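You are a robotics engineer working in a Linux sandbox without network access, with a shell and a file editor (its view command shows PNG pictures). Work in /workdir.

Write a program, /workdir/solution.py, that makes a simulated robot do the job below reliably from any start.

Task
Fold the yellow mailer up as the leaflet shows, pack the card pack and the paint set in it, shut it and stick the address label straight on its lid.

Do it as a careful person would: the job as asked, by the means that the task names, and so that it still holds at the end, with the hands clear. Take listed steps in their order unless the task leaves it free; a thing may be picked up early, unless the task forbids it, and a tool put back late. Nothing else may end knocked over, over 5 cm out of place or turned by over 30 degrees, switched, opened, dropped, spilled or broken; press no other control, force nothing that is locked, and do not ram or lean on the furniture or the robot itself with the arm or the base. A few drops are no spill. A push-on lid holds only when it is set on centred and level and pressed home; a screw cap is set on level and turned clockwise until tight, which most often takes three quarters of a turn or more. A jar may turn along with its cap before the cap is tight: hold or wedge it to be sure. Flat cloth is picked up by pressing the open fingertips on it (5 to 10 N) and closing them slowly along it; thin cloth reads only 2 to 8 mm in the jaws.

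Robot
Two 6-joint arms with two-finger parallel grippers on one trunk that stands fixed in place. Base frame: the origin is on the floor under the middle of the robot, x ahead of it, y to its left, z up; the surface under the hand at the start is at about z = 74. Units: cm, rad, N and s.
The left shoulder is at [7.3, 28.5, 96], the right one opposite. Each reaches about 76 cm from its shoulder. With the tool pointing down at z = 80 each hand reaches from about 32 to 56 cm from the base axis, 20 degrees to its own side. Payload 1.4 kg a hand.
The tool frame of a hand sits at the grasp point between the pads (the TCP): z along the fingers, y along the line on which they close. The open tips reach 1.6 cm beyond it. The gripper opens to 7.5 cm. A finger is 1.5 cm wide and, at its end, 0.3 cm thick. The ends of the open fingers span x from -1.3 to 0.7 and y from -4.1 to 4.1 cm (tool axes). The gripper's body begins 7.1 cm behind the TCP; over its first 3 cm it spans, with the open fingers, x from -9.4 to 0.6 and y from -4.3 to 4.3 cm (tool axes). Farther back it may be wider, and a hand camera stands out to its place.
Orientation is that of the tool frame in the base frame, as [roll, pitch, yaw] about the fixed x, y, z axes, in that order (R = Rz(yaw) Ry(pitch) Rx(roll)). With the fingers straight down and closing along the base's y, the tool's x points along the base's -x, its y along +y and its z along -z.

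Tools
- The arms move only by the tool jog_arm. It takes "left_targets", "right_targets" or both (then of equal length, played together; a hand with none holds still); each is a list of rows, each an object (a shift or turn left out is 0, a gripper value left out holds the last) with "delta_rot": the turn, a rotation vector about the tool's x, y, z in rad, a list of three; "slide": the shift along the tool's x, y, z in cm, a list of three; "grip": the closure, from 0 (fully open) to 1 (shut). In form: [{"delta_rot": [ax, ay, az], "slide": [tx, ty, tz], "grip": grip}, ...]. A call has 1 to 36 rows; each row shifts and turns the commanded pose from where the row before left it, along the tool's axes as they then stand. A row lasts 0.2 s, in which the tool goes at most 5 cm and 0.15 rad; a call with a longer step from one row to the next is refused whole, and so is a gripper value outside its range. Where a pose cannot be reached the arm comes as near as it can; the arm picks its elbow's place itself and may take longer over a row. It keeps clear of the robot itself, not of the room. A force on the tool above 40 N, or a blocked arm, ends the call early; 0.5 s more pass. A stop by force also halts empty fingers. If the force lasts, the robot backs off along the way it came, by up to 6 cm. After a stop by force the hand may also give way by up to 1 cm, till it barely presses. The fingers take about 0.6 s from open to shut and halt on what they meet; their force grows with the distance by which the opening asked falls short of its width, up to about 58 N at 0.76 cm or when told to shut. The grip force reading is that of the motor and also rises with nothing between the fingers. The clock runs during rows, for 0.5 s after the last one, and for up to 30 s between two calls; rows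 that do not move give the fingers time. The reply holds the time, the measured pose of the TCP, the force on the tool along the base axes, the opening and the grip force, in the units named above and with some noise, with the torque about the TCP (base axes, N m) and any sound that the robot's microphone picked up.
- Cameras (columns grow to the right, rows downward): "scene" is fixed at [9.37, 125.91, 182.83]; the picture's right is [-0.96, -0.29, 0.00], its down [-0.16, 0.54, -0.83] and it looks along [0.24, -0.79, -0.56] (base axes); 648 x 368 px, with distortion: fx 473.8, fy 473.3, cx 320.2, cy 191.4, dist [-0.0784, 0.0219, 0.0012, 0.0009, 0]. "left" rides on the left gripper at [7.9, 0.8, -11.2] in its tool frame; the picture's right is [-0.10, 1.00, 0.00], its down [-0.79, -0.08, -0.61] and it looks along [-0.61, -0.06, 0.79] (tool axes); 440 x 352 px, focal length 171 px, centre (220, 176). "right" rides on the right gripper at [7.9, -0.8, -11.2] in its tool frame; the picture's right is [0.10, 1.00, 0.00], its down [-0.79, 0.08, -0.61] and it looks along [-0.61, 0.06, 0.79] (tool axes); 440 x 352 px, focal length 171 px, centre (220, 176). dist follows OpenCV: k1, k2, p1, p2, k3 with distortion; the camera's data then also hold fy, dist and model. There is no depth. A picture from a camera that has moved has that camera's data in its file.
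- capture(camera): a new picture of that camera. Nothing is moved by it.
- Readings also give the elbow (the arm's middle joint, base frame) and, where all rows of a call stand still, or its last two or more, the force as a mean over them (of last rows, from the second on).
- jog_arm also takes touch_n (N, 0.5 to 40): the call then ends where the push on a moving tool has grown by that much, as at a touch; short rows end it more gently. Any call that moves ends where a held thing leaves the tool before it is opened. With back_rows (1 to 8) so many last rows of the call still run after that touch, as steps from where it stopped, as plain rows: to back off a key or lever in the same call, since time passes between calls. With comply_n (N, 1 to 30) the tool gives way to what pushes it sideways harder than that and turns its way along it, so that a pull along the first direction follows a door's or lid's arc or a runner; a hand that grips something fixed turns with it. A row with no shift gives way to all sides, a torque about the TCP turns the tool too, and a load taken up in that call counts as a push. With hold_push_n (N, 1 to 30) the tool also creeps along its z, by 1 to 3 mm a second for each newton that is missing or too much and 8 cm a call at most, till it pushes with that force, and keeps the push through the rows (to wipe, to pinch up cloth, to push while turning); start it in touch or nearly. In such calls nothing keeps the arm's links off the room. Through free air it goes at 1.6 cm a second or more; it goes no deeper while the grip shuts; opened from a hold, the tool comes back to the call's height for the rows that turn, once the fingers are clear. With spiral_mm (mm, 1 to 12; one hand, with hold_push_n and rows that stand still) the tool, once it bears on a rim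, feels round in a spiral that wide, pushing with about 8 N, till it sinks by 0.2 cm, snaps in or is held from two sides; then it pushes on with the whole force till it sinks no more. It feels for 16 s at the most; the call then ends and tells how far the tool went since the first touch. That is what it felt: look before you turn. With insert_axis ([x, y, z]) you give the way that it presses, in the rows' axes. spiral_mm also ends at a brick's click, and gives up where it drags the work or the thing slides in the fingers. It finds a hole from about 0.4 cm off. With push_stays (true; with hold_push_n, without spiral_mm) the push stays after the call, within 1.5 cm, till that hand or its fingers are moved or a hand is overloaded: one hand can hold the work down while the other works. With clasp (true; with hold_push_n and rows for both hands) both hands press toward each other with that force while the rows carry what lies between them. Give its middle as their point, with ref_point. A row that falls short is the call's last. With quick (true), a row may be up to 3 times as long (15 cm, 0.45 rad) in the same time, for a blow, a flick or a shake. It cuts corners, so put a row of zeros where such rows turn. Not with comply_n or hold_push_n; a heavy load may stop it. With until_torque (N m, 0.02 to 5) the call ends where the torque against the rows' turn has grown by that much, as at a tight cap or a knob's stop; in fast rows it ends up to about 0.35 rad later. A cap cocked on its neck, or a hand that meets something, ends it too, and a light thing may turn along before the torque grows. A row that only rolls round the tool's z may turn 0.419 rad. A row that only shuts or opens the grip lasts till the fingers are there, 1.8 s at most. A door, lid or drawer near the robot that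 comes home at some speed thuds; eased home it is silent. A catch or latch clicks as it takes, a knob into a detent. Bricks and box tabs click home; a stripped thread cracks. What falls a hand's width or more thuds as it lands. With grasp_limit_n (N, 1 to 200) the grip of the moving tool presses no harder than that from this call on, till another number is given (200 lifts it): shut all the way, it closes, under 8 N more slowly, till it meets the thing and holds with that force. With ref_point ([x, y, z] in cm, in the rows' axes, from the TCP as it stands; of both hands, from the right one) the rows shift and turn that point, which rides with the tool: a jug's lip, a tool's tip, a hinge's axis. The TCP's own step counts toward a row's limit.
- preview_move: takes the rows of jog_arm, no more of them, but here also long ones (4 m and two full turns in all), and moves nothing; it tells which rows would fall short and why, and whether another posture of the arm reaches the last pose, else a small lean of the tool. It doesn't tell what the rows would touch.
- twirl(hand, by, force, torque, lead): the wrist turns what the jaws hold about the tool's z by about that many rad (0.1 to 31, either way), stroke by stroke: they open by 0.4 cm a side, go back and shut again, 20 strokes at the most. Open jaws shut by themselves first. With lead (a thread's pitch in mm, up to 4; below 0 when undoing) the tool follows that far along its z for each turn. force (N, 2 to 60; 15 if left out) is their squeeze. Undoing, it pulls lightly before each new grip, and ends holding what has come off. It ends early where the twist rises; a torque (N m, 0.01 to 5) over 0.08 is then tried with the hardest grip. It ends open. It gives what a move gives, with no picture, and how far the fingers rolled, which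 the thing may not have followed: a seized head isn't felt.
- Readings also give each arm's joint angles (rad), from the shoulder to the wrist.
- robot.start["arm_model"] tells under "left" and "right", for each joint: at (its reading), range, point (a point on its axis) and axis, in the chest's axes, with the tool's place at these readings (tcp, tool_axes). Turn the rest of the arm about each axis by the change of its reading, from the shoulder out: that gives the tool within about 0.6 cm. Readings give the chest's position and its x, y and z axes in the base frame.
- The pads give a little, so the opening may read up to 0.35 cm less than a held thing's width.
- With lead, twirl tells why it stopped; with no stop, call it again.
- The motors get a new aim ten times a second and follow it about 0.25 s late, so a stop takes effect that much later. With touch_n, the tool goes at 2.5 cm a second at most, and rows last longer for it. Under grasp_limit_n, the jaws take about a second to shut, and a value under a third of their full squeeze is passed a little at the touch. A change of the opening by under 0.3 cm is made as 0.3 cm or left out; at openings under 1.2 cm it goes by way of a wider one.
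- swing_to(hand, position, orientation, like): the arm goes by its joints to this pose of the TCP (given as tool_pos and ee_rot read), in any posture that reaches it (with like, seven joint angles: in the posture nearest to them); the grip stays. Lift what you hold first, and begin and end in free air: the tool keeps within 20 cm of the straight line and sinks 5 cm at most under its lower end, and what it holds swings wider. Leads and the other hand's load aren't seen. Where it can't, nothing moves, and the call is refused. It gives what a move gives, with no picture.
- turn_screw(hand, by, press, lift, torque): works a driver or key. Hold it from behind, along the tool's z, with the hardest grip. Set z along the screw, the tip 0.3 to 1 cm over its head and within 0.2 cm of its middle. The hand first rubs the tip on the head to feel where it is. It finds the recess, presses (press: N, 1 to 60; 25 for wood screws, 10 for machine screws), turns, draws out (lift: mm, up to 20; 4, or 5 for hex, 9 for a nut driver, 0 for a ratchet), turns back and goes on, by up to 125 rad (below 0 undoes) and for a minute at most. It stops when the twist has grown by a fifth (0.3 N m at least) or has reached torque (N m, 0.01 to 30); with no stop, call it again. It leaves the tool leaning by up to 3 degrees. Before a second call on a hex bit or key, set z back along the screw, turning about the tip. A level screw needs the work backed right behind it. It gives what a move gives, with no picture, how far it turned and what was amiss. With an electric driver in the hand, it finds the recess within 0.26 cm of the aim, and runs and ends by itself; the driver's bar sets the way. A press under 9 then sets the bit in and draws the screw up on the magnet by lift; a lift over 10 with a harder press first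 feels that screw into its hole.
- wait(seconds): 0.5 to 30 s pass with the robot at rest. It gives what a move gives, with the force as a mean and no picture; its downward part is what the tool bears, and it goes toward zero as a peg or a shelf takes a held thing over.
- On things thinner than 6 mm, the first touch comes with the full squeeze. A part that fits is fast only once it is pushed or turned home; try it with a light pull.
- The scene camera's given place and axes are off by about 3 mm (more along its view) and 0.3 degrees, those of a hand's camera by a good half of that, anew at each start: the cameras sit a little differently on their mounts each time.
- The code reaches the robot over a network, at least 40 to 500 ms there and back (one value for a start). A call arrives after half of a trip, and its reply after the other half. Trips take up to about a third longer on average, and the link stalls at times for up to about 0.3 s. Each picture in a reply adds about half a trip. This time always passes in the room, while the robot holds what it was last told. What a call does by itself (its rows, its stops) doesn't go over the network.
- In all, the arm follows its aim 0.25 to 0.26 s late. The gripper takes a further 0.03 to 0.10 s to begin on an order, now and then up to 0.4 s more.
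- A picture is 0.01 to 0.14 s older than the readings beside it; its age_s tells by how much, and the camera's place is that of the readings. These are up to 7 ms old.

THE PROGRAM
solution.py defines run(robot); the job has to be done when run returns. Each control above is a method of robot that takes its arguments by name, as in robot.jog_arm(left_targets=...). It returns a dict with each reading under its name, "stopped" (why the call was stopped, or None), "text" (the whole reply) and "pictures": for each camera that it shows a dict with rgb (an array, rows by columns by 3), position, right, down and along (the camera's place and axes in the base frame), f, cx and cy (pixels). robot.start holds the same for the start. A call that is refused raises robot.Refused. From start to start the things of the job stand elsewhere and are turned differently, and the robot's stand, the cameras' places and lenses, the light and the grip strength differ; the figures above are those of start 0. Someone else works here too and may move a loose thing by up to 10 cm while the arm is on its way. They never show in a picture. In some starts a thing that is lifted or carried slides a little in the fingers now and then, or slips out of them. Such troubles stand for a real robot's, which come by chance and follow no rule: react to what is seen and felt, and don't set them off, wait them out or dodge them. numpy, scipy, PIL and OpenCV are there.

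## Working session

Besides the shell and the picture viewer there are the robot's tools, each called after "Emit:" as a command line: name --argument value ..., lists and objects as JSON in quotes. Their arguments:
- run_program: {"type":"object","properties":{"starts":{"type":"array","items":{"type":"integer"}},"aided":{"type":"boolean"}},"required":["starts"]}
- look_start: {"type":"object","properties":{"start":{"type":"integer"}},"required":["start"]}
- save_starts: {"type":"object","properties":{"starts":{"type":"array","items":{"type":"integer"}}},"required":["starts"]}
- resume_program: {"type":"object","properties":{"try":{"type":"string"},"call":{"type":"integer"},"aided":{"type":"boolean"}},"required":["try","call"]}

Start 0 reads:
time: 0.0
left_tool_pos: [27.35, 0.55, 95.79]
left_ee_rot: [-3.14, 0.007, 3.138]
left_wrist_force: [0.4, -0.3, 0.3]
left_ft_torque: [-0.01, -0.03, -0.03]
left_opening: 7.51
left_finger_force: 0.0
left_joint angles: [0.853, 0.463, 0.0, 1.34, 1.333, 1.574, 0.852]
left_elbow: [15.02, 19.61, 119.6]
right_tool_pos: [35.38, -31.08, 95.69]
right_ee_rot: [3.134, 0.005, -3.131]
right_wrist_force: [0.8, -0.1, -0.7]
right_ft_torque: [-0.03, -0.04, 0.02]
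right_opening: 7.51
right_finger_force: 0.1
right_joint angles: [-0.035, 0.25, 0.0, 1.634, 1.253, 1.564, -0.045]
right_elbow: [14.49, -30.31, 121.59]
chest position: [0.0, -0.0, 95.99]
chest axes: [[1.0, 0.0, 0.0], [0.0, 1.0, 0.0], [0.0, 0.0, 1.0]]
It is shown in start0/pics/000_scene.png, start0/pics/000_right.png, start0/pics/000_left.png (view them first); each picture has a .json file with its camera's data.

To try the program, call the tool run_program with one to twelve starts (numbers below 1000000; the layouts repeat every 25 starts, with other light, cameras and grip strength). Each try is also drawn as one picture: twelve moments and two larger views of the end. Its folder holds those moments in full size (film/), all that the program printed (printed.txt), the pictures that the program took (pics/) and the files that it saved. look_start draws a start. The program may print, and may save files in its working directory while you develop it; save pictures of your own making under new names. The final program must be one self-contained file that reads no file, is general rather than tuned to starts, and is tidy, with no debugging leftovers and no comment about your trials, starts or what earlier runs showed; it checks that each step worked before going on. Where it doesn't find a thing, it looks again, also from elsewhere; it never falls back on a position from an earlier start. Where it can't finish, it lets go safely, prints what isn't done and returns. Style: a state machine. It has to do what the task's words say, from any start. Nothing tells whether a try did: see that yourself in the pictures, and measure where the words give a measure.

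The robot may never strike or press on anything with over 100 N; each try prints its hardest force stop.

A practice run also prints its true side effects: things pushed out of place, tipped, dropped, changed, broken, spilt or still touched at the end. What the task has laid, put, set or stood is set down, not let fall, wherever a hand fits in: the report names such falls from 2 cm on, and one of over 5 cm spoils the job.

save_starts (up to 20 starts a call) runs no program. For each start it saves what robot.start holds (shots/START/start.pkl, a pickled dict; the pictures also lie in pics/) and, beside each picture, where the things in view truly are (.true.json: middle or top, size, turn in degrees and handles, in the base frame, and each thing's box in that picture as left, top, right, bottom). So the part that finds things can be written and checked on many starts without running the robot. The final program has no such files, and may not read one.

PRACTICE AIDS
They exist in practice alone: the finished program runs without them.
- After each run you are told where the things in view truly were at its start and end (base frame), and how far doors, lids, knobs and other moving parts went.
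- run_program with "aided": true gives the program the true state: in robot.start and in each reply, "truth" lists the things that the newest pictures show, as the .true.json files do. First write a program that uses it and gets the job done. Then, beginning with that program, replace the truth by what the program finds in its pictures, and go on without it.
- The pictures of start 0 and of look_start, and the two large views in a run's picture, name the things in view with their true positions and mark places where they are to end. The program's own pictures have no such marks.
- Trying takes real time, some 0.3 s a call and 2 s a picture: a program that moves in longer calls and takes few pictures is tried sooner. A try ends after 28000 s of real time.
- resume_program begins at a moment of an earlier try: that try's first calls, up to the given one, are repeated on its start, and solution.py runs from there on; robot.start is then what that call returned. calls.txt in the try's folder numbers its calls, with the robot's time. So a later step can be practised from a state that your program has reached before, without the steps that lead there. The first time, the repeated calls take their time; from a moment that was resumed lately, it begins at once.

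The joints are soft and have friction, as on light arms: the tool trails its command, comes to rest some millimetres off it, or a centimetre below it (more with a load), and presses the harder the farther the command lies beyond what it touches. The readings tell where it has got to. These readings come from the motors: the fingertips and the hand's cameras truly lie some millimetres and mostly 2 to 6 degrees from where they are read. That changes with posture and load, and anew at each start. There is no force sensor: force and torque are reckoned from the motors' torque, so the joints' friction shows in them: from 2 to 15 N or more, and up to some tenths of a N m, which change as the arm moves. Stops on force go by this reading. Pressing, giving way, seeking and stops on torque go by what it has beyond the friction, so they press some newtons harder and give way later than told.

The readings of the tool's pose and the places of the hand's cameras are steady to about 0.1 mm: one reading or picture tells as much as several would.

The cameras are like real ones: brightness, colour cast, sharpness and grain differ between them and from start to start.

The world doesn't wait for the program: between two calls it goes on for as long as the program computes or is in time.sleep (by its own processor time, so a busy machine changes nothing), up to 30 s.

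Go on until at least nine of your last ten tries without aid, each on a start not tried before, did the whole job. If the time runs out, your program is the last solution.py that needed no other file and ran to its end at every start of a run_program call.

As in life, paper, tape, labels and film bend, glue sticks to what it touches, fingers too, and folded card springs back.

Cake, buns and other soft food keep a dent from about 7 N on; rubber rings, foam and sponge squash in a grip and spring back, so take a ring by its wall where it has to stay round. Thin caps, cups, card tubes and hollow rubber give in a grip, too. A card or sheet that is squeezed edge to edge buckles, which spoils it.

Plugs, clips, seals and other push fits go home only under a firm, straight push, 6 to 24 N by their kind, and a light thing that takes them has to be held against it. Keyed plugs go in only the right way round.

```bash
cd /workdir && ls -laR . | head -50 && cat start0/pics/*.json; nproc; free -g; python3 -c "import numpy, scipy, cv2, PIL; print(numpy.__version__, scipy.__version__, cv2.__version__, PIL.__version__)"; python3 --version
```

```text
.:
total 16
drwxr-xr-x  4 agent agent 4096 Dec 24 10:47 .
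drwxr-xr-x 22 root  root  4096 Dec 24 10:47 ..
drwxr-xr-x  2 agent agent 4096 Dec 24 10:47 pics
drwxr-xr-x  3 agent agent 4096 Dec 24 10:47 start0

./pics:
total 8
drwxr-xr-x 2 agent agent 4096 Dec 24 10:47 .
drwxr-xr-x 4 agent agent 4096 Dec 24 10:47 ..

./start0:
total 12
drwxr-xr-x 3 agent agent 4096 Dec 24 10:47 .
drwxr-xr-x 4 agent agent 4096 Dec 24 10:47 ..
drwxr-xr-x 2 agent agent 4096 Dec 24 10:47 pics

./start0/pics:
total 872
drwxr-xr-x 2 agent agent   4096 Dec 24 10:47 .
drwxr-xr-x 3 agent agent   4096 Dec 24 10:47 ..
-rw-r--r-- 1 agent agent    197 Jan  1  1970 000_left.json
-rw-r--r-- 1 agent agent 235830 Jan  1  1970 000_left.png
-rw-r--r-- 1 agent agent    196 Jan  1  1970 000_right.json
-rw-r--r-- 1 agent agent 263497 Jan  1  1970 000_right.png
-rw-r--r-- 1 agent agent    275 Jan  1  1970 000_scene.json
-rw-r--r-- 1 agent agent 364792 Jan  1  1970 000_scene.png
{"position": [19.36, 1.43, 106.87], "right": [0.1015, 0.9948, -0.0008], "down": [0.7838, -0.0795, 0.6159], "along": [0.6126, -0.0631, -0.7878], "f": 171.2, "cx": 220.0, "cy": 176.0, "age_s": 0.097}{"position": [27.38, -32.02, 106.85], "right": [-0.1073, 0.9942, 0.0079], "down": [0.7837, 0.0797, 0.616], "along": [0.6117, 0.0723, -0.7877], "f": 171.2, "cx": 220.0, "cy": 176.0, "age_s": 0.106}{"position": [9.37, 125.91, 182.83], "right": [-0.9582, -0.2863, 0.0], "down": [-0.1604, 0.5368, -0.8283], "along": [0.2371, -0.7937, -0.5602], "f": 473.8, "cx": 320.2, "cy": 191.4, "fy": 473.3, "dist": [-0.0784, 0.0219, 0.0012, 0.0009, 0], "model": "radial", "age_s": 0.081}2
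               total        used        free      shared  buff/cache   available
Mem:               3           0           3           0           0           3
Swap:              0           0           0
2.3.5 1.16.1 4.12.0 12.3.0
Python 3.13.15
```

View /workdir/start0/pics/000_scene.png

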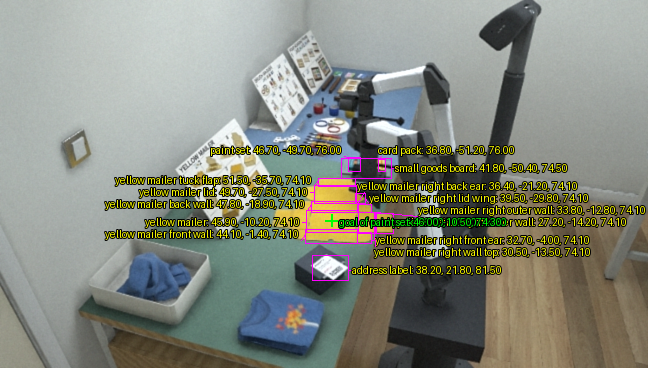

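View /workdir/start0/pics/000_right.png

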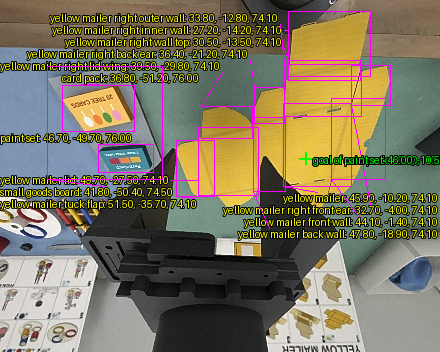

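View /workdir/start0/pics/000_left.png

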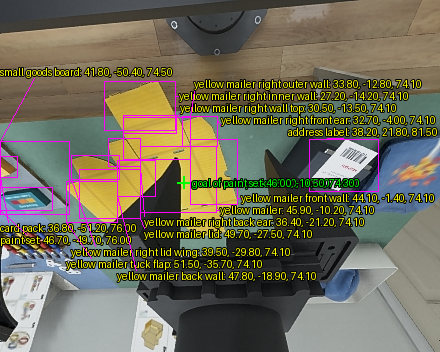

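Emit:
save_starts --starts '[0,1,2,3,4,5,6,7,8,9,10,11,12,13,14,15,16,17,18,19]'

```text
shots/0: start.pkl, pics/000_scene.true.json, pics/000_right.true.json, pics/000_left.true.json
shots/1: start.pkl, pics/000_scene.true.json, pics/000_right.true.json, pics/000_left.true.json
shots/2: start.pkl, pics/000_scene.true.json, pics/000_right.true.json, pics/000_left.true.json
shots/3: start.pkl, pics/000_scene.true.json, pics/000_right.true.json, pics/000_left.true.json
shots/4: start.pkl, pics/000_scene.true.json, pics/000_right.true.json, pics/000_left.true.json
shots/5: start.pkl, pics/000_scene.true.json, pics/000_right.true.json, pics/000_left.true.json
shots/6: start.pkl, pics/000_scene.true.json, pics/000_right.true.json, pics/000_left.true.json
shots/7: start.pkl, pics/000_scene.true.json, pics/000_right.true.json, pics/000_left.true.json
shots/8: start.pkl, pics/000_scene.true.json, pics/000_right.true.json, pics/000_left.true.json
shots/9: start.pkl, pics/000_scene.true.json, pics/000_right.true.json, pics/000_left.true.json
shots/10: start.pkl, pics/000_scene.true.json, pics/000_right.true.json, pics/000_left.true.json
shots/11: start.pkl, pics/000_scene.true.json, pics/000_right.true.json, pics/000_left.true.json
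shots/12: start.pkl, pics/000_scene.true.json, pics/000_right.true.json, pics/000_left.true.json
shots/13: start.pkl, pics/000_scene.true.json, pics/000_right.true.json, pics/000_left.true.json
shots/14: start.pkl, pics/000_scene.true.json, pics/000_right.true.json, pics/000_left.true.json
shots/15: start.pkl, pics/000_scene.true.json, pics/000_right.true.json, pics/000_left.true.json
shots/16: start.pkl, pics/000_scene.true.json, pics/000_right.true.json, pics/000_left.true.json
shots/17: start.pkl, pics/000_scene.true.json, pics/000_right.true.json, pics/000_left.true.json
shots/18: start.pkl, pics/000_scene.true.json, pics/000_right.true.json, pics/000_left.true.json
shots/19: start.pkl, pics/000_scene.true.json, pics/000_right.true.json, pics/000_left.true.json
```

```bash
cd /workdir && ls -R shots/0; python3 -c "
import pickle, json
d=pickle.load(open('shots/0/start.pkl','rb'))
for k,v in d.items():
    if k=='pictures':
        for c,p in v.items(): print(c,{a:(b.shape if a=='rgb' else b) for a,b in p.items()})
    else: print(k, v)
"; for c in scene right left; do echo $c; python3 -c "
import json
d=json.load(open('shots/0/pics/000_$c.true.json'))
if isinstance(d,list):
    for x in d: print(x)
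else: print(d)
"; done
```

```text
shots/0:
pics
start.pkl

shots/0/pics:
000_left.json
000_left.png
000_left.true.json
000_right.json
000_right.png
000_right.true.json
000_scene.json
000_scene.png
000_scene.true.json
stopped None
text time: 0.0
left_tool_pos: [27.35, 0.55, 95.79]
left_ee_rot: [-3.14, 0.007, 3.138]
left_wrist_force: [0.4, -0.3, 0.3]
left_ft_torque: [-0.01, -0.03, -0.03]
left_opening: 7.51
left_finger_force: 0.0
left_joint angles: [0.853, 0.463, 0.0, 1.34, 1.333, 1.574, 0.852]
left_elbow: [15.02, 19.61, 119.6]
right_tool_pos: [35.38, -31.08, 95.69]
right_ee_rot: [3.134, 0.005, -3.131]
right_wrist_force: [0.8, -0.1, -0.7]
right_ft_torque: [-0.03, -0.04, 0.02]
right_opening: 7.51
right_finger_force: 0.1
right_joint angles: [-0.035, 0.25, 0.0, 1.634, 1.253, 1.564, -0.045]
right_elbow: [14.49, -30.31, 121.59]
chest position: [0.0, -0.0, 95.99]
chest axes: [[1.0, 0.0, 0.0], [0.0, 1.0, 0.0], [0.0, 0.0, 1.0]]
time 0.0
left_tool_pos [27.35, 0.55, 95.79]
left_ee_rot [-3.14, 0.007, 3.138]
left_wrist_force [0.4, -0.3, 0.3]
left_ft_torque [-0.01, -0.03, -0.03]
left_opening 7.51
left_finger_force 0.0
left_joint angles [0.853, 0.463, 0.0, 1.34, 1.333, 1.574, 0.852]
left_elbow [15.02, 19.61, 119.6]
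right_tool_pos [35.38, -31.08, 95.69]
right_ee_rot [3.134, 0.005, -3.131]
right_wrist_force [0.8, -0.1, -0.7]
right_ft_torque [-0.03, -0.04, 0.02]
right_opening 7.51
right_finger_force 0.1
right_joint angles [-0.035, 0.25, 0.0, 1.634, 1.253, 1.564, -0.045]
right_elbow [14.49, -30.31, 121.59]
chest position [0.0, -0.0, 95.99]
chest axes [[1.0, 0.0, 0.0], [0.0, 1.0, 0.0], [0.0, 0.0, 1.0]]
scene {'position': array([  9.37, 125.91, 182.83]), 'right': array([-0.9582, -0.2863,  0.    ]), 'down': array([-0.1604,  0.5368, -0.8283]), 'along': array([ 0.2371, -0.7937, -0.5602]), 'f': 473.8, 'cx': 320.2, 'cy': 191.4, 'fy': 473.3, 'dist': array([-0.0784,  0.0219,  0.0012,  0.0009,  0.    ]), 'model': 'radial', 'age_s': 0.081, 'rgb': (368, 648, 3)}
right {'position': array([ 27.38, -32.02, 106.85]), 'right': array([-0.1073,  0.9942,  0.0079]), 'down': array([0.7837, 0.0797, 0.616 ]), 'along': array([ 0.6117,  0.0723, -0.7877]), 'f': 171.2, 'cx': 220.0, 'cy': 176.0, 'age_s': 0.106, 'rgb': (352, 440, 3)}
left {'position': array([ 19.36,   1.43, 106.87]), 'right': array([ 1.015e-01,  9.948e-01, -8.000e-04]), 'down': array([ 0.7838, -0.0795,  0.6159]), 'along': array([ 0.6126, -0.0631, -0.7878]), 'f': 171.2, 'cx': 220.0, 'cy': 176.0, 'age_s': 0.097, 'rgb': (352, 440, 3)}
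arm_model {'left': {'at': [0.85434, 0.46181, 0.0, 1.34006, 1.33378, 1.57481, 0.85102], 'range': [[-2.58309, 3.01942], [-1.53589, 2.05949], [0.0, 0.0], [0.03491, 3.05433], [-1.53589, 1.53589], [0.03491, 3.10669], [-2.05949, 2.05949]], 'point': [[6.0, 30.0, -4.09], [7.31, 28.49, 0.0], [7.31, 28.49, 0.0], [15.04, 19.62, 23.63], [31.6, 0.6, 23.86], [34.23, -2.41, 16.49], [31.66, 0.56, 12.93]], 'axis': [[0.0, 0.0, -1.0], [0.7541, 0.6567, 0.0], [0.0, 0.0, 0.0], [0.7541, 0.6567, 0.0], [0.7541, 0.6567, 0.0], [0.6567, -0.7541, 0.0059], [-0.0069, 0.0019, 1.0]], 'slides': [False, False, False, False, False, False, False], 'tcp': [27.35, 0.55, -0.2], 'tool_axes': [[-1.0, 0.0033, -0.0069], [0.0033, 1.0, -0.0019], [0.0069, -0.0019, -1.0]]}, 'right': {'at': [-0.03456, 0.24941, 0.0, 1.63433, 1.25227, 1.56294, -0.04503], 'range': [[-2.58309, 3.01942], [-1.53589, 2.05949], [0.0, 0.0], [0.03491, 3.05433], [-1.53589, 1.53589], [0.03491, 3.10669], [-2.05949, 2.05949]], 'point': [[6.0, -30.0, -4.09], [8.0, -30.07, 0.0], [8.0, -30.07, 0.0], [14.51, -30.29, 25.58], [39.65, -31.16, 23.75], [43.64, -31.3, 16.37], [39.71, -31.14, 12.82]], 'axis': [[0.0, 0.0, 1.0], [0.0345, 0.9994, 0.0], [0.0, 0.0, 0.0], [0.0345, 0.9994, 0.0], [0.0345, 0.9994, 0.0], [-0.9994, 0.0345, -0.0056], [0.0058, 0.0077, -1.0]], 'slides': [False, False, False, False, False, False, False], 'tcp': [35.39, -31.08, -0.3], 'tool_axes': [[-0.9999, -0.0105, -0.0059], [-0.0105, 0.9999, 0.0076], [0.0058, 0.0077, -1.0]]}}
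scene
{'time_s': 0.0, 'things': [{'name': 'yellow mailer', 'centre': [45.9, -10.2, 74.1], 'size': [18.6, 11.8, 0.3], 'yaw': -168.0, 'tilt': 0, 'foot_top_z': [74.0, 74.3], 'box': [306, 210, 358, 232]}, {'name': 'card pack', 'centre': [36.8, -51.2, 76.0], 'size': [9.0, 5.6, 1.8], 'yaw': -77.0, 'tilt': 0, 'foot_top_z': [75.1, 76.9], 'box': [378, 159, 385, 171]}, {'name': 'yellow mailer inside', 'top': [46.0, -10.5, 74.3], 'size': [14.2, 9.1], 'yaw': -168.0}, {'name': 'paint set', 'centre': [46.7, -49.7, 76.0], 'size': [8.8, 5.0, 1.8], 'yaw': -84.0, 'tilt': 0, 'foot_top_z': [75.1, 76.9], 'box': [348, 157, 360, 171]}, {'name': 'address label', 'centre': [38.2, 21.8, 81.5], 'size': [7.0, 9.0, 0.0], 'yaw': -115.0, 'tilt': 0, 'foot_top_z': [81.4, 81.6], 'box': [312, 255, 348, 280]}, {'name': 'yellow mailer right lid wing', 'centre': [39.5, -29.8, 74.1], 'handles': [[37.6, -31.4, 74.1]], 'moves': 'turns', 'axis': [-0.21, 0.98, 0.0], 'pivot': [41.6, -29.1, 74.1], 'now': 0.0, 'shut_open': [90.0, 0.0], 'box': [355, 193, 365, 203]}, {'name': 'yellow mailer right front ear', 'centre': [32.7, -4.0, 74.1], 'handles': [[30.8, -4.8, 74.1]], 'moves': 'turns', 'axis': [-0.21, 0.98, 0.0], 'pivot': [35.2, -3.2, 74.1], 'now': -0.0, 'shut_open': [90.0, 0.0], 'box': [357, 232, 371, 243]}, {'name': 'yellow mailer right back ear', 'centre': [36.4, -21.2, 74.1], 'handles': [[34.3, -21.3, 74.1]], 'moves': 'turns', 'axis': [-0.21, 0.98, 0.0], 'pivot': [39.0, -20.9, 74.1], 'now': 0.0, 'shut_open': [90.0, 0.0], 'box': [357, 204, 371, 212]}, {'name': 'yellow mailer right wall top', 'centre': [30.5, -13.5, 74.1], 'moves': 'turns', 'axis': [-0.21, 0.98, 0.0], 'pivot': [30.8, -13.4, 74.1], 'now': -0.0, 'shut_open': [90.0, 0.0], 'box': [374, 213, 376, 232]}, {'name': 'yellow mailer right inner wall', 'centre':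 [27.2, -14.2, 74.1], 'handles': [[25.1, -14.7, 74.1]], 'moves': 'turns', 'axis': [-0.21, 0.98, 0.0], 'pivot': [30.2, -13.6, 74.1], 'now': -0.0, 'shut_open': [90.0, 0.0], 'box': [376, 213, 393, 233]}, {'name': 'yellow mailer lid', 'centre': [49.7, -27.5, 74.1], 'moves': 'turns', 'axis': [-0.98, -0.21, 0.0], 'pivot': [48.5, -21.9, 74.1], 'now': -0.0, 'shut_open': [90.0, 0.0], 'box': [314, 185, 356, 203]}, {'name': 'yellow mailer right outer wall', 'centre': [33.8, -12.8, 74.1], 'moves': 'turns', 'axis': [-0.21, 0.98, 0.0], 'pivot': [36.8, -12.1, 74.1], 'now': -0.0, 'shut_open': [90.0, 0.0], 'box': [358, 212, 375, 233]}, {'name': 'yellow mailer front wall', 'centre': [44.1, -1.4, 74.1], 'moves': 'turns', 'axis': [0.98, 0.21, 0.0], 'pivot': [44.7, -4.4, 74.1], 'now': 0.0, 'shut_open': [90.0, 0.0], 'box': [305, 229, 357, 243]}, {'name': 'yellow mailer tuck flap', 'centre': [51.5, -35.7, 74.1], 'handles': [[51.9, -37.6, 74.1]], 'moves': 'turns', 'axis': [-0.98, -0.21, 0.0], 'pivot': [50.9, -33.1, 74.1], 'now': -0.0, 'shut_open': [90.0, 0.0], 'box': [318, 178, 355, 186]}, {'name': 'yellow mailer back wall', 'centre': [47.8, -18.9, 74.1], 'moves': 'turns', 'axis': [-0.98, -0.21, 0.0], 'pivot': [47.2, -15.9, 74.1], 'now': -0.0, 'shut_open': [90.0, 0.0], 'box': [311, 201, 358, 212]}, {'name': 'small goods board', 'centre': [41.8, -50.4, 74.5], 'size': [13.0, 21.0, 1.1], 'yaw': -81.0, 'tilt': 0, 'foot_top_z': [74.0, 75.1], 'box': [341, 158, 391, 178]}]}
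right
{'time_s': 0.0, 'things': [{'name': 'yellow mailer', 'centre': [45.9, -10.2, 74.1], 'size': [18.6, 11.8, 0.3], 'yaw': -168.0, 'tilt': 0, 'foot_top_z': [74.0, 74.3], 'box': [283, 103, 351, 186]}, {'name': 'card pack', 'centre': [36.8, -51.2, 76.0], 'size': [9.0, 5.6, 1.8], 'yaw': -77.0, 'tilt': 0, 'foot_top_z': [75.1, 76.9], 'box': [62, 85, 134, 131]}, {'name': 'yellow mailer inside', 'top': [46.0, -10.5, 74.3], 'size': [14.2, 9.1], 'yaw': -168.0}, {'name': 'paint set', 'centre': [46.7, -49.7, 76.0], 'size': [8.8, 5.0, 1.8], 'yaw': -84.0, 'tilt': 0, 'foot_top_z': [75.1, 76.9], 'box': [98, 144, 153, 172]}, {'name': 'address label', 'centre': [38.2, 21.8, 81.5], 'size': [7.0, 9.0, 0.0], 'yaw': -115.0, 'tilt': 0, 'foot_top_z': [81.4, 81.6]}, {'name': 'yellow mailer right lid wing', 'centre': [39.5, -29.8, 74.1], 'handles': [[37.6, -31.4, 74.1]], 'moves': 'turns', 'axis': [-0.21, 0.98, 0.0], 'pivot': [41.6, -29.1, 74.1], 'now': 0.0, 'shut_open': [90.0, 0.0], 'box': [201, 106, 252, 138]}, {'name': 'yellow mailer right front ear', 'centre': [32.7, -4.0, 74.1], 'handles': [[30.8, -4.8, 74.1]], 'moves': 'turns', 'axis': [-0.21, 0.98, 0.0], 'pivot': [35.2, -3.2, 74.1], 'now': -0.0, 'shut_open': [90.0, 0.0], 'box': [351, 65, 390, 105]}, {'name': 'yellow mailer right back ear', 'centre': [36.4, -21.2, 74.1], 'handles': [[34.3, -21.3, 74.1]], 'moves': 'turns', 'axis': [-0.21, 0.98, 0.0], 'pivot': [39.0, -20.9, 74.1], 'now': 0.0, 'shut_open': [90.0, 0.0], 'box': [254, 87, 284, 123]}, {'name': 'yellow mailer right wall top', 'centre': [30.5, -13.5, 74.1], 'moves': 'turns', 'axis': [-0.21, 0.98, 0.0], 'pivot': [30.8, -13.4, 74.1], 'now': -0.0, 'shut_open': [90.0, 0.0], 'box': [288, 60, 360, 80]}, {'name': 'yellow mailer right inner wall', 'centre': [27.2, -14.2, 74.1], 'handles':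 [[25.1, -14.7, 74.1]], 'moves': 'turns', 'axis': [-0.21, 0.98, 0.0], 'pivot': [30.2, -13.6, 74.1], 'now': -0.0, 'shut_open': [90.0, 0.0], 'box': [288, 11, 370, 76]}, {'name': 'yellow mailer lid', 'centre': [49.7, -27.5, 74.1], 'moves': 'turns', 'axis': [-0.98, -0.21, 0.0], 'pivot': [48.5, -21.9, 74.1], 'now': -0.0, 'shut_open': [90.0, 0.0], 'box': [198, 127, 258, 195]}, {'name': 'yellow mailer right outer wall', 'centre': [33.8, -12.8, 74.1], 'moves': 'turns', 'axis': [-0.21, 0.98, 0.0], 'pivot': [36.8, -12.1, 74.1], 'now': -0.0, 'shut_open': [90.0, 0.0], 'box': [284, 64, 361, 116]}, {'name': 'yellow mailer front wall', 'centre': [44.1, -1.4, 74.1], 'moves': 'turns', 'axis': [0.98, 0.21, 0.0], 'pivot': [44.7, -4.4, 74.1], 'now': 0.0, 'shut_open': [90.0, 0.0], 'box': [331, 98, 385, 179]}, {'name': 'yellow mailer tuck flap', 'centre': [51.5, -35.7, 74.1], 'handles': [[51.9, -37.6, 74.1]], 'moves': 'turns', 'axis': [-0.98, -0.21, 0.0], 'pivot': [50.9, -33.1, 74.1], 'now': -0.0, 'shut_open': [90.0, 0.0], 'box': [176, 140, 214, 196]}, {'name': 'yellow mailer back wall', 'centre': [47.8, -18.9, 74.1], 'moves': 'turns', 'axis': [-0.98, -0.21, 0.0], 'pivot': [47.2, -15.9, 74.1], 'now': -0.0, 'shut_open': [90.0, 0.0], 'box': [253, 117, 285, 191]}, {'name': 'small goods board', 'centre': [41.8, -50.4, 74.5], 'size': [13.0, 21.0, 1.1], 'yaw': -81.0, 'tilt': 0, 'foot_top_z': [74.0, 75.1], 'box': [47, 66, 162, 179]}]}
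left
{'time_s': 0.0, 'things': [{'name': 'yellow mailer', 'centre': [45.9, -10.2, 74.1], 'size': [18.6, 11.8, 0.3], 'yaw': -168.0, 'tilt': 0, 'foot_top_z': [74.0, 74.3], 'box': [140, 146, 216, 212]}, {'name': 'card pack', 'centre': [36.8, -51.2, 76.0], 'size': [9.0, 5.6, 1.8], 'yaw': -77.0, 'tilt': 0, 'foot_top_z': [75.1, 76.9], 'box': [0, 156, 17, 177]}, {'name': 'yellow mailer inside', 'top': [46.0, -10.5, 74.3], 'size': [14.2, 9.1], 'yaw': -168.0}, {'name': 'paint set', 'centre': [46.7, -49.7, 76.0], 'size': [8.8, 5.0, 1.8], 'yaw': -84.0, 'tilt': 0, 'foot_top_z': [75.1, 76.9], 'box': [0, 187, 52, 210]}, {'name': 'address label', 'centre': [38.2, 21.8, 81.5], 'size': [7.0, 9.0, 0.0], 'yaw': -115.0, 'tilt': 0, 'foot_top_z': [81.4, 81.6], 'box': [309, 139, 378, 191]}, {'name': 'yellow mailer right lid wing', 'centre': [39.5, -29.8, 74.1], 'handles': [[37.6, -31.4, 74.1]], 'moves': 'turns', 'axis': [-0.21, 0.98, 0.0], 'pivot': [41.6, -29.1, 74.1], 'now': 0.0, 'shut_open': [90.0, 0.0], 'box': [71, 155, 119, 179]}, {'name': 'yellow mailer right front ear', 'centre': [32.7, -4.0, 74.1], 'handles': [[30.8, -4.8, 74.1]], 'moves': 'turns', 'axis': [-0.21, 0.98, 0.0], 'pivot': [35.2, -3.2, 74.1], 'now': -0.0, 'shut_open': [90.0, 0.0], 'box': [182, 116, 217, 146]}, {'name': 'yellow mailer right back ear', 'centre': [36.4, -21.2, 74.1], 'handles': [[34.3, -21.3, 74.1]], 'moves': 'turns', 'axis': [-0.21, 0.98, 0.0], 'pivot': [39.0, -20.9, 74.1], 'now': 0.0, 'shut_open': [90.0, 0.0], 'box': [108, 138, 140, 166]}, {'name': 'yellow mailer right wall top', 'centre': [30.5, -13.5, 74.1], 'moves': 'turns', 'axis': [-0.21, 0.98, 0.0], 'pivot': [30.8, -13.4, 74.1], 'now': -0.0, 'shut_open': [90.0, 0.0], 'box': [123, 115, 176, 133]}, {'name': 'yellow mailer right inner wall', 'centre': [27.2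, -14.2, 74.1], 'handles': [[25.1, -14.7, 74.1]], 'moves': 'turns', 'axis': [-0.21, 0.98, 0.0], 'pivot': [30.2, -13.6, 74.1], 'now': -0.0, 'shut_open': [90.0, 0.0], 'box': [104, 81, 175, 130]}, {'name': 'yellow mailer lid', 'centre': [49.7, -27.5, 74.1], 'moves': 'turns', 'axis': [-0.98, -0.21, 0.0], 'pivot': [48.5, -21.9, 74.1], 'now': -0.0, 'shut_open': [90.0, 0.0], 'box': [79, 169, 140, 218]}, {'name': 'yellow mailer right outer wall', 'centre': [33.8, -12.8, 74.1], 'moves': 'turns', 'axis': [-0.21, 0.98, 0.0], 'pivot': [36.8, -12.1, 74.1], 'now': -0.0, 'shut_open': [90.0, 0.0], 'box': [123, 117, 190, 159]}, {'name': 'yellow mailer front wall', 'centre': [44.1, -1.4, 74.1], 'moves': 'turns', 'axis': [0.98, 0.21, 0.0], 'pivot': [44.7, -4.4, 74.1], 'now': 0.0, 'shut_open': [90.0, 0.0], 'box': [190, 139, 237, 204]}, {'name': 'yellow mailer tuck flap', 'centre': [51.5, -35.7, 74.1], 'handles': [[51.9, -37.6, 74.1]], 'moves': 'turns', 'axis': [-0.98, -0.21, 0.0], 'pivot': [50.9, -33.1, 74.1], 'now': -0.0, 'shut_open': [90.0, 0.0], 'box': [66, 181, 117, 222]}, {'name': 'yellow mailer back wall', 'centre': [47.8, -18.9, 74.1], 'moves': 'turns', 'axis': [-0.98, -0.21, 0.0], 'pivot': [47.2, -15.9, 74.1], 'now': -0.0, 'shut_open': [90.0, 0.0], 'box': [117, 160, 155, 196]}, {'name': 'small goods board', 'centre': [41.8, -50.4, 74.5], 'size': [13.0, 21.0, 1.1], 'yaw': -81.0, 'tilt': 0, 'foot_top_z': [74.0, 75.1], 'box': [0, 141, 69, 214]}]}
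```

Emit:
save_starts --starts '[20,21,22,23,24]'

```text
shots/20: start.pkl, pics/000_scene.true.json, pics/000_right.true.json, pics/000_left.true.json
shots/21: start.pkl, pics/000_scene.true.json, pics/000_right.true.json, pics/000_left.true.json
shots/22: start.pkl, pics/000_scene.true.json, pics/000_right.true.json, pics/000_left.true.json
shots/23: start.pkl, pics/000_scene.true.json, pics/000_right.true.json, pics/000_left.true.json
shots/24: start.pkl, pics/000_scene.true.json, pics/000_right.true.json, pics/000_left.true.json
```

```bash
cd /workdir && mkdir -p v && python3 -c "
from PIL import Image
for c in ['scene','left','right']:
    im=Image.open(f'shots/0/pics/000_{c}.png'); im.resize((im.width*3,im.height*3),Image.LANCZOS).save(f'v/{c}.png')
"
python3 - <<'E'
import json
for s in range(25):
    d=json.load(open(f'/workdir/shots/{s}/pics/000_scene.true.json'))
    T={}
    for c in ['scene','left','right']:
        for t in json.load(open(f'/workdir/shots/{s}/pics/000_{c}.true.json'))['things']: T[t['name']]=t
    print(s, len(T))
    for n in ['yellow mailer','card pack','paint set','address label','small goods board']:
        t=T.get(n)
        if t: print('   ',n,t['centre'],t['size'],t['yaw'])
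E
```

```text
0 16
    yellow mailer [45.9, -10.2, 74.1] [18.6, 11.8, 0.3] -168.0
    card pack [36.8, -51.2, 76.0] [9.0, 5.6, 1.8] -77.0
    paint set [46.7, -49.7, 76.0] [8.8, 5.0, 1.8] -84.0
    address label [38.2, 21.8, 81.5] [7.0, 9.0, 0.0] -115.0
    small goods board [41.8, -50.4, 74.5] [13.0, 21.0, 1.1] -81.0
1 16
    yellow mailer [36.7, 1.4, 74.1] [18.6, 11.8, 0.3] -88.0
    card pack [44.5, -31.8, 76.0] [9.0, 5.6, 1.8] -172.0
    paint set [45.1, -41.8, 76.0] [8.8, 5.0, 1.8] -179.0
    address label [42.7, 30.3, 81.5] [7.0, 9.0, 0.0] -73.0
2 16
    yellow mailer [48.1, -11.2, 74.2] [18.6, 11.8, 0.3] -112.0
    card pack [39.3, -39.4, 76.0] [9.0, 5.6, 1.8] -136.0
    paint set [45.8, -47.0, 76.0] [8.8, 5.0, 1.8] -143.0
    address label [44.7, 23.5, 81.5] [7.0, 9.0, 0.0] -79.0
    small goods board [42.6, -43.2, 74.6] [13.0, 21.0, 1.1] -140.0
3 16
    yellow mailer [36.5, -7.1, 74.1] [18.6, 11.8, 0.3] -32.0
    card pack [33.6, -36.0, 76.0] [9.0, 5.6, 1.8] -171.0
    paint set [34.4, -45.9, 76.0] [8.8, 5.0, 1.8] -178.0
    address label [35.0, 31.7, 81.5] [7.0, 9.0, 0.0] -122.0
    small goods board [34.0, -41.0, 74.5] [13.0, 21.0, 1.1] -175.0
4 16
    yellow mailer [36.9, -1.1, 74.1] [18.6, 11.8, 0.3] -111.0
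    card pack [43.5, -38.3, 76.0] [9.0, 5.6, 1.8] 16.0
    paint set [41.5, -28.5, 76.0] [8.8, 5.0, 1.8] 9.0
    address label [46.3, 36.0, 81.5] [7.0, 9.0, 0.0] -122.0
    small goods board [42.5, -33.4, 74.5] [13.0, 21.0, 1.1] 12.0
5 16
    yellow mailer [43.7, -10.3, 74.1] [18.6, 11.8, 0.3] -114.0
    card pack [47.5, -42.8, 76.0] [9.0, 5.6, 1.8] -72.0
    paint set [57.3, -40.4, 76.0] [8.8, 5.0, 1.8] -79.0
    address label [48.3, 19.3, 81.5] [7.0, 9.0, 0.0] -87.0
6 16
    yellow mailer [39.2, -15.2, 74.2] [18.6, 11.8, 0.3] -58.0
    card pack [56.7, -36.1, 76.1] [9.0, 5.6, 1.8] 108.0
    paint set [46.9, -38.5, 76.1] [8.8, 5.0, 1.8] 101.0
    address label [40.2, 25.4, 81.5] [7.0, 9.0, 0.0] -115.0
7 16
    yellow mailer [40.0, -17.0, 74.1] [18.6, 11.8, 0.3] -70.0
    card pack [38.1, -46.6, 76.0] [9.0, 5.6, 1.8] -113.0
    paint set [47.0, -51.1, 76.0] [8.8, 5.0, 1.8] -120.0
    address label [51.3, 18.0, 81.5] [7.0, 9.0, 0.0] -102.0
    small goods board [42.5, -48.9, 74.5] [13.0, 21.0, 1.1] -117.0
8 16
    yellow mailer [39.2, 3.2, 74.1] [18.6, 11.8, 0.3] -128.0
    card pack [31.6, -29.0, 76.0] [9.0, 5.6, 1.8] -87.0
    paint set [41.6, -29.1, 76.0] [8.8, 5.0, 1.8] -94.0
    address label [33.5, 35.7, 81.5] [7.0, 9.0, 0.0] -79.0
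    small goods board [36.6, -29.0, 74.5] [13.0, 21.0, 1.1] -91.0
9 16
    yellow mailer [40.5, -1.9, 74.1] [18.6, 11.8, 0.3] -127.0
    card pack [33.0, -32.0, 76.0] [9.0, 5.6, 1.8] -96.0
    paint set [42.8, -33.8, 76.0] [8.8, 5.0, 1.8] -103.0
    address label [45.7, 30.0, 81.5] [7.0, 9.0, 0.0] -73.0
    small goods board [37.9, -32.9, 74.5] [13.0, 21.0, 1.1] -100.0
10 16
    yellow mailer [41.2, -6.3, 74.1] [18.6, 11.8, 0.3] -79.0
    card pack [31.2, -38.0, 76.0] [9.0, 5.6, 1.8] -168.0
    paint set [32.5, -47.9, 76.0] [8.8, 5.0, 1.8] -175.0
    address label [43.5, 23.0, 81.5] [7.0, 9.0, 0.0] -94.0
11 16
    yellow mailer [46.0, -7.9, 74.1] [18.6, 11.8, 0.3] -119.0
    card pack [42.3, -38.6, 76.0] [9.0, 5.6, 1.8] -99.0
    paint set [52.0, -40.8, 76.0] [8.8, 5.0, 1.8] -106.0
    address label [41.8, 24.9, 81.5] [7.0, 9.0, 0.0] -78.0
    small goods board [47.2, -39.7, 74.5] [13.0, 21.0, 1.1] -103.0
12 16
    yellow mailer [39.2, -0.8, 74.1] [18.6, 11.8, 0.3] 43.0
    card pack [31.4, -26.7, 76.0] [9.0, 5.6, 1.8] -84.0
    paint set [41.4, -26.5, 76.0] [8.8, 5.0, 1.8] -91.0
    address label [36.7, 33.0, 81.5] [7.0, 9.0, 0.0] -76.0
    small goods board [36.4, -26.6, 74.5] [13.0, 21.0, 1.1] -88.0
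13 16
    yellow mailer [36.6, -8.9, 74.1] [18.6, 11.8, 0.3] -57.0
    card pack [29.7, -43.2, 76.0] [9.0, 5.6, 1.8] -83.0
    paint set [39.7, -42.7, 76.0] [8.8, 5.0, 1.8] -90.0
    address label [36.3, 25.4, 81.5] [7.0, 9.0, 0.0] -110.0
    small goods board [34.7, -42.9, 74.5] [13.0, 21.0, 1.1] -87.0
14 16
    yellow mailer [48.9, -10.4, 74.1] [18.6, 11.8, 0.3] -113.0
    card pack [41.9, -46.3, 76.0] [9.0, 5.6, 1.8] -76.0
    paint set [51.8, -44.4, 76.0] [8.8, 5.0, 1.8] -83.0
    address label [50.5, 19.4, 81.5] [7.0, 9.0, 0.0] -70.0
    small goods board [46.9, -45.3, 74.5] [13.0, 21.0, 1.1] -80.0
15 16
    yellow mailer [34.0, -2.0, 74.1] [18.6, 11.8, 0.3] -80.0
    card pack [29.1, -30.9, 76.0] [9.0, 5.6, 1.8] -131.0
    paint set [36.2, -38.0, 76.0] [8.8, 5.0, 1.8] -138.0
    address label [27.8, 33.2, 81.5] [7.0, 9.0, 0.0] -65.0
    small goods board [32.7, -34.4, 74.5] [13.0, 21.0, 1.1] -135.0
16 16
    yellow mailer [45.8, -15.0, 74.1] [18.6, 11.8, 0.3] -119.0
    card pack [30.3, -47.0, 76.0] [9.0, 5.6, 1.8] -89.0
    paint set [40.3, -47.6, 76.0] [8.8, 5.0, 1.8] -96.0
    address label [40.2, 22.8, 81.5] [7.0, 9.0, 0.0] -117.0
    small goods board [35.3, -47.3, 74.5] [13.0, 21.0, 1.1] -93.0
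17 16
    yellow mailer [39.6, 10.6, 74.1] [18.6, 11.8, 0.3] -81.0
    card pack [58.6, -23.1, 76.0] [9.0, 5.6, 1.8] 96.0
    paint set [48.6, -23.3, 76.0] [8.8, 5.0, 1.8] 89.0
    address label [41.4, 42.8, 81.5] [7.0, 9.0, 0.0] -98.0
18 15
    yellow mailer [34.6, -13.4, 74.2] [18.6, 11.8, 0.3] -104.0
    card pack [29.4, -50.9, 76.0] [9.0, 5.6, 1.8] 8.0
    paint set [28.7, -41.0, 76.1] [8.8, 5.0, 1.8] 1.0
    address label [41.2, 22.6, 81.5] [7.0, 9.0, 0.0] -87.0
    small goods board [29.0, -45.9, 74.6] [13.0, 21.0, 1.1] 4.0
19 16
    yellow mailer [33.5, 1.6, 74.1] [18.6, 11.8, 0.3] -88.0
    card pack [37.7, -39.7, 76.0] [9.0, 5.6, 1.8] 29.0
    paint set [33.5, -30.6, 76.0] [8.8, 5.0, 1.8] 22.0
    address label [34.5, 36.2, 81.5] [7.0, 9.0, 0.0] -107.0
    small goods board [35.6, -35.2, 74.5] [13.0, 21.0, 1.1] 25.0
20 14
    yellow mailer [43.2, -6.2, 74.1] [18.6, 11.8, 0.3] -119.0
    card pack [43.0, -46.8, 76.0] [9.0, 5.6, 1.8] 16.0
    paint set [41.0, -37.0, 76.0] [8.8, 5.0, 1.8] 9.0
    address label [41.3, 24.4, 81.5] [7.0, 9.0, 0.0] -100.0
    small goods board [42.0, -41.9, 74.5] [13.0, 21.0, 1.1] 12.0
21 16
    yellow mailer [44.4, 3.1, 74.2] [18.6, 11.8, 0.3] -106.0
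    card pack [45.2, -24.6, 76.0] [9.0, 5.6, 1.8] -84.0
    paint set [55.2, -24.3, 76.0] [8.8, 5.0, 1.8] -91.0
    address label [51.1, 39.3, 81.5] [7.0, 9.0, 0.0] -77.0
22 16
    yellow mailer [45.4, -14.4, 74.2] [18.6, 11.8, 0.3] -66.0
    card pack [43.1, -43.5, 76.0] [9.0, 5.6, 1.8] -82.0
    paint set [53.1, -42.9, 76.0] [8.8, 5.0, 1.8] -89.0
    address label [52.4, 24.4, 81.5] [7.0, 9.0, 0.0] -69.0
    small goods board [48.1, -43.2, 74.6] [13.0, 21.0, 1.1] -86.0
23 16
    yellow mailer [27.9, -4.4, 74.1] [18.6, 11.8, 0.3] -97.0
    card pack [35.9, -39.3, 76.0] [9.0, 5.6, 1.8] 155.0
    paint set [31.0, -48.1, 76.0] [8.8, 5.0, 1.8] 148.0
    address label [41.7, 22.4, 81.5] [7.0, 9.0, 0.0] -59.0
    small goods board [33.5, -43.7, 74.5] [13.0, 21.0, 1.1] 151.0
24 16
    yellow mailer [40.6, 3.6, 74.1] [18.6, 11.8, 0.3] -108.0
    card pack [39.2, -36.8, 76.0] [9.0, 5.6, 1.8] 10.0
    paint set [38.1, -26.8, 76.0] [8.8, 5.0, 1.8] 3.0
    address label [48.6, 37.5, 81.5] [7.0, 9.0, 0.0] -98.0
    small goods board [38.7, -31.8, 74.5] [13.0, 21.0, 1.1] 6.0
```

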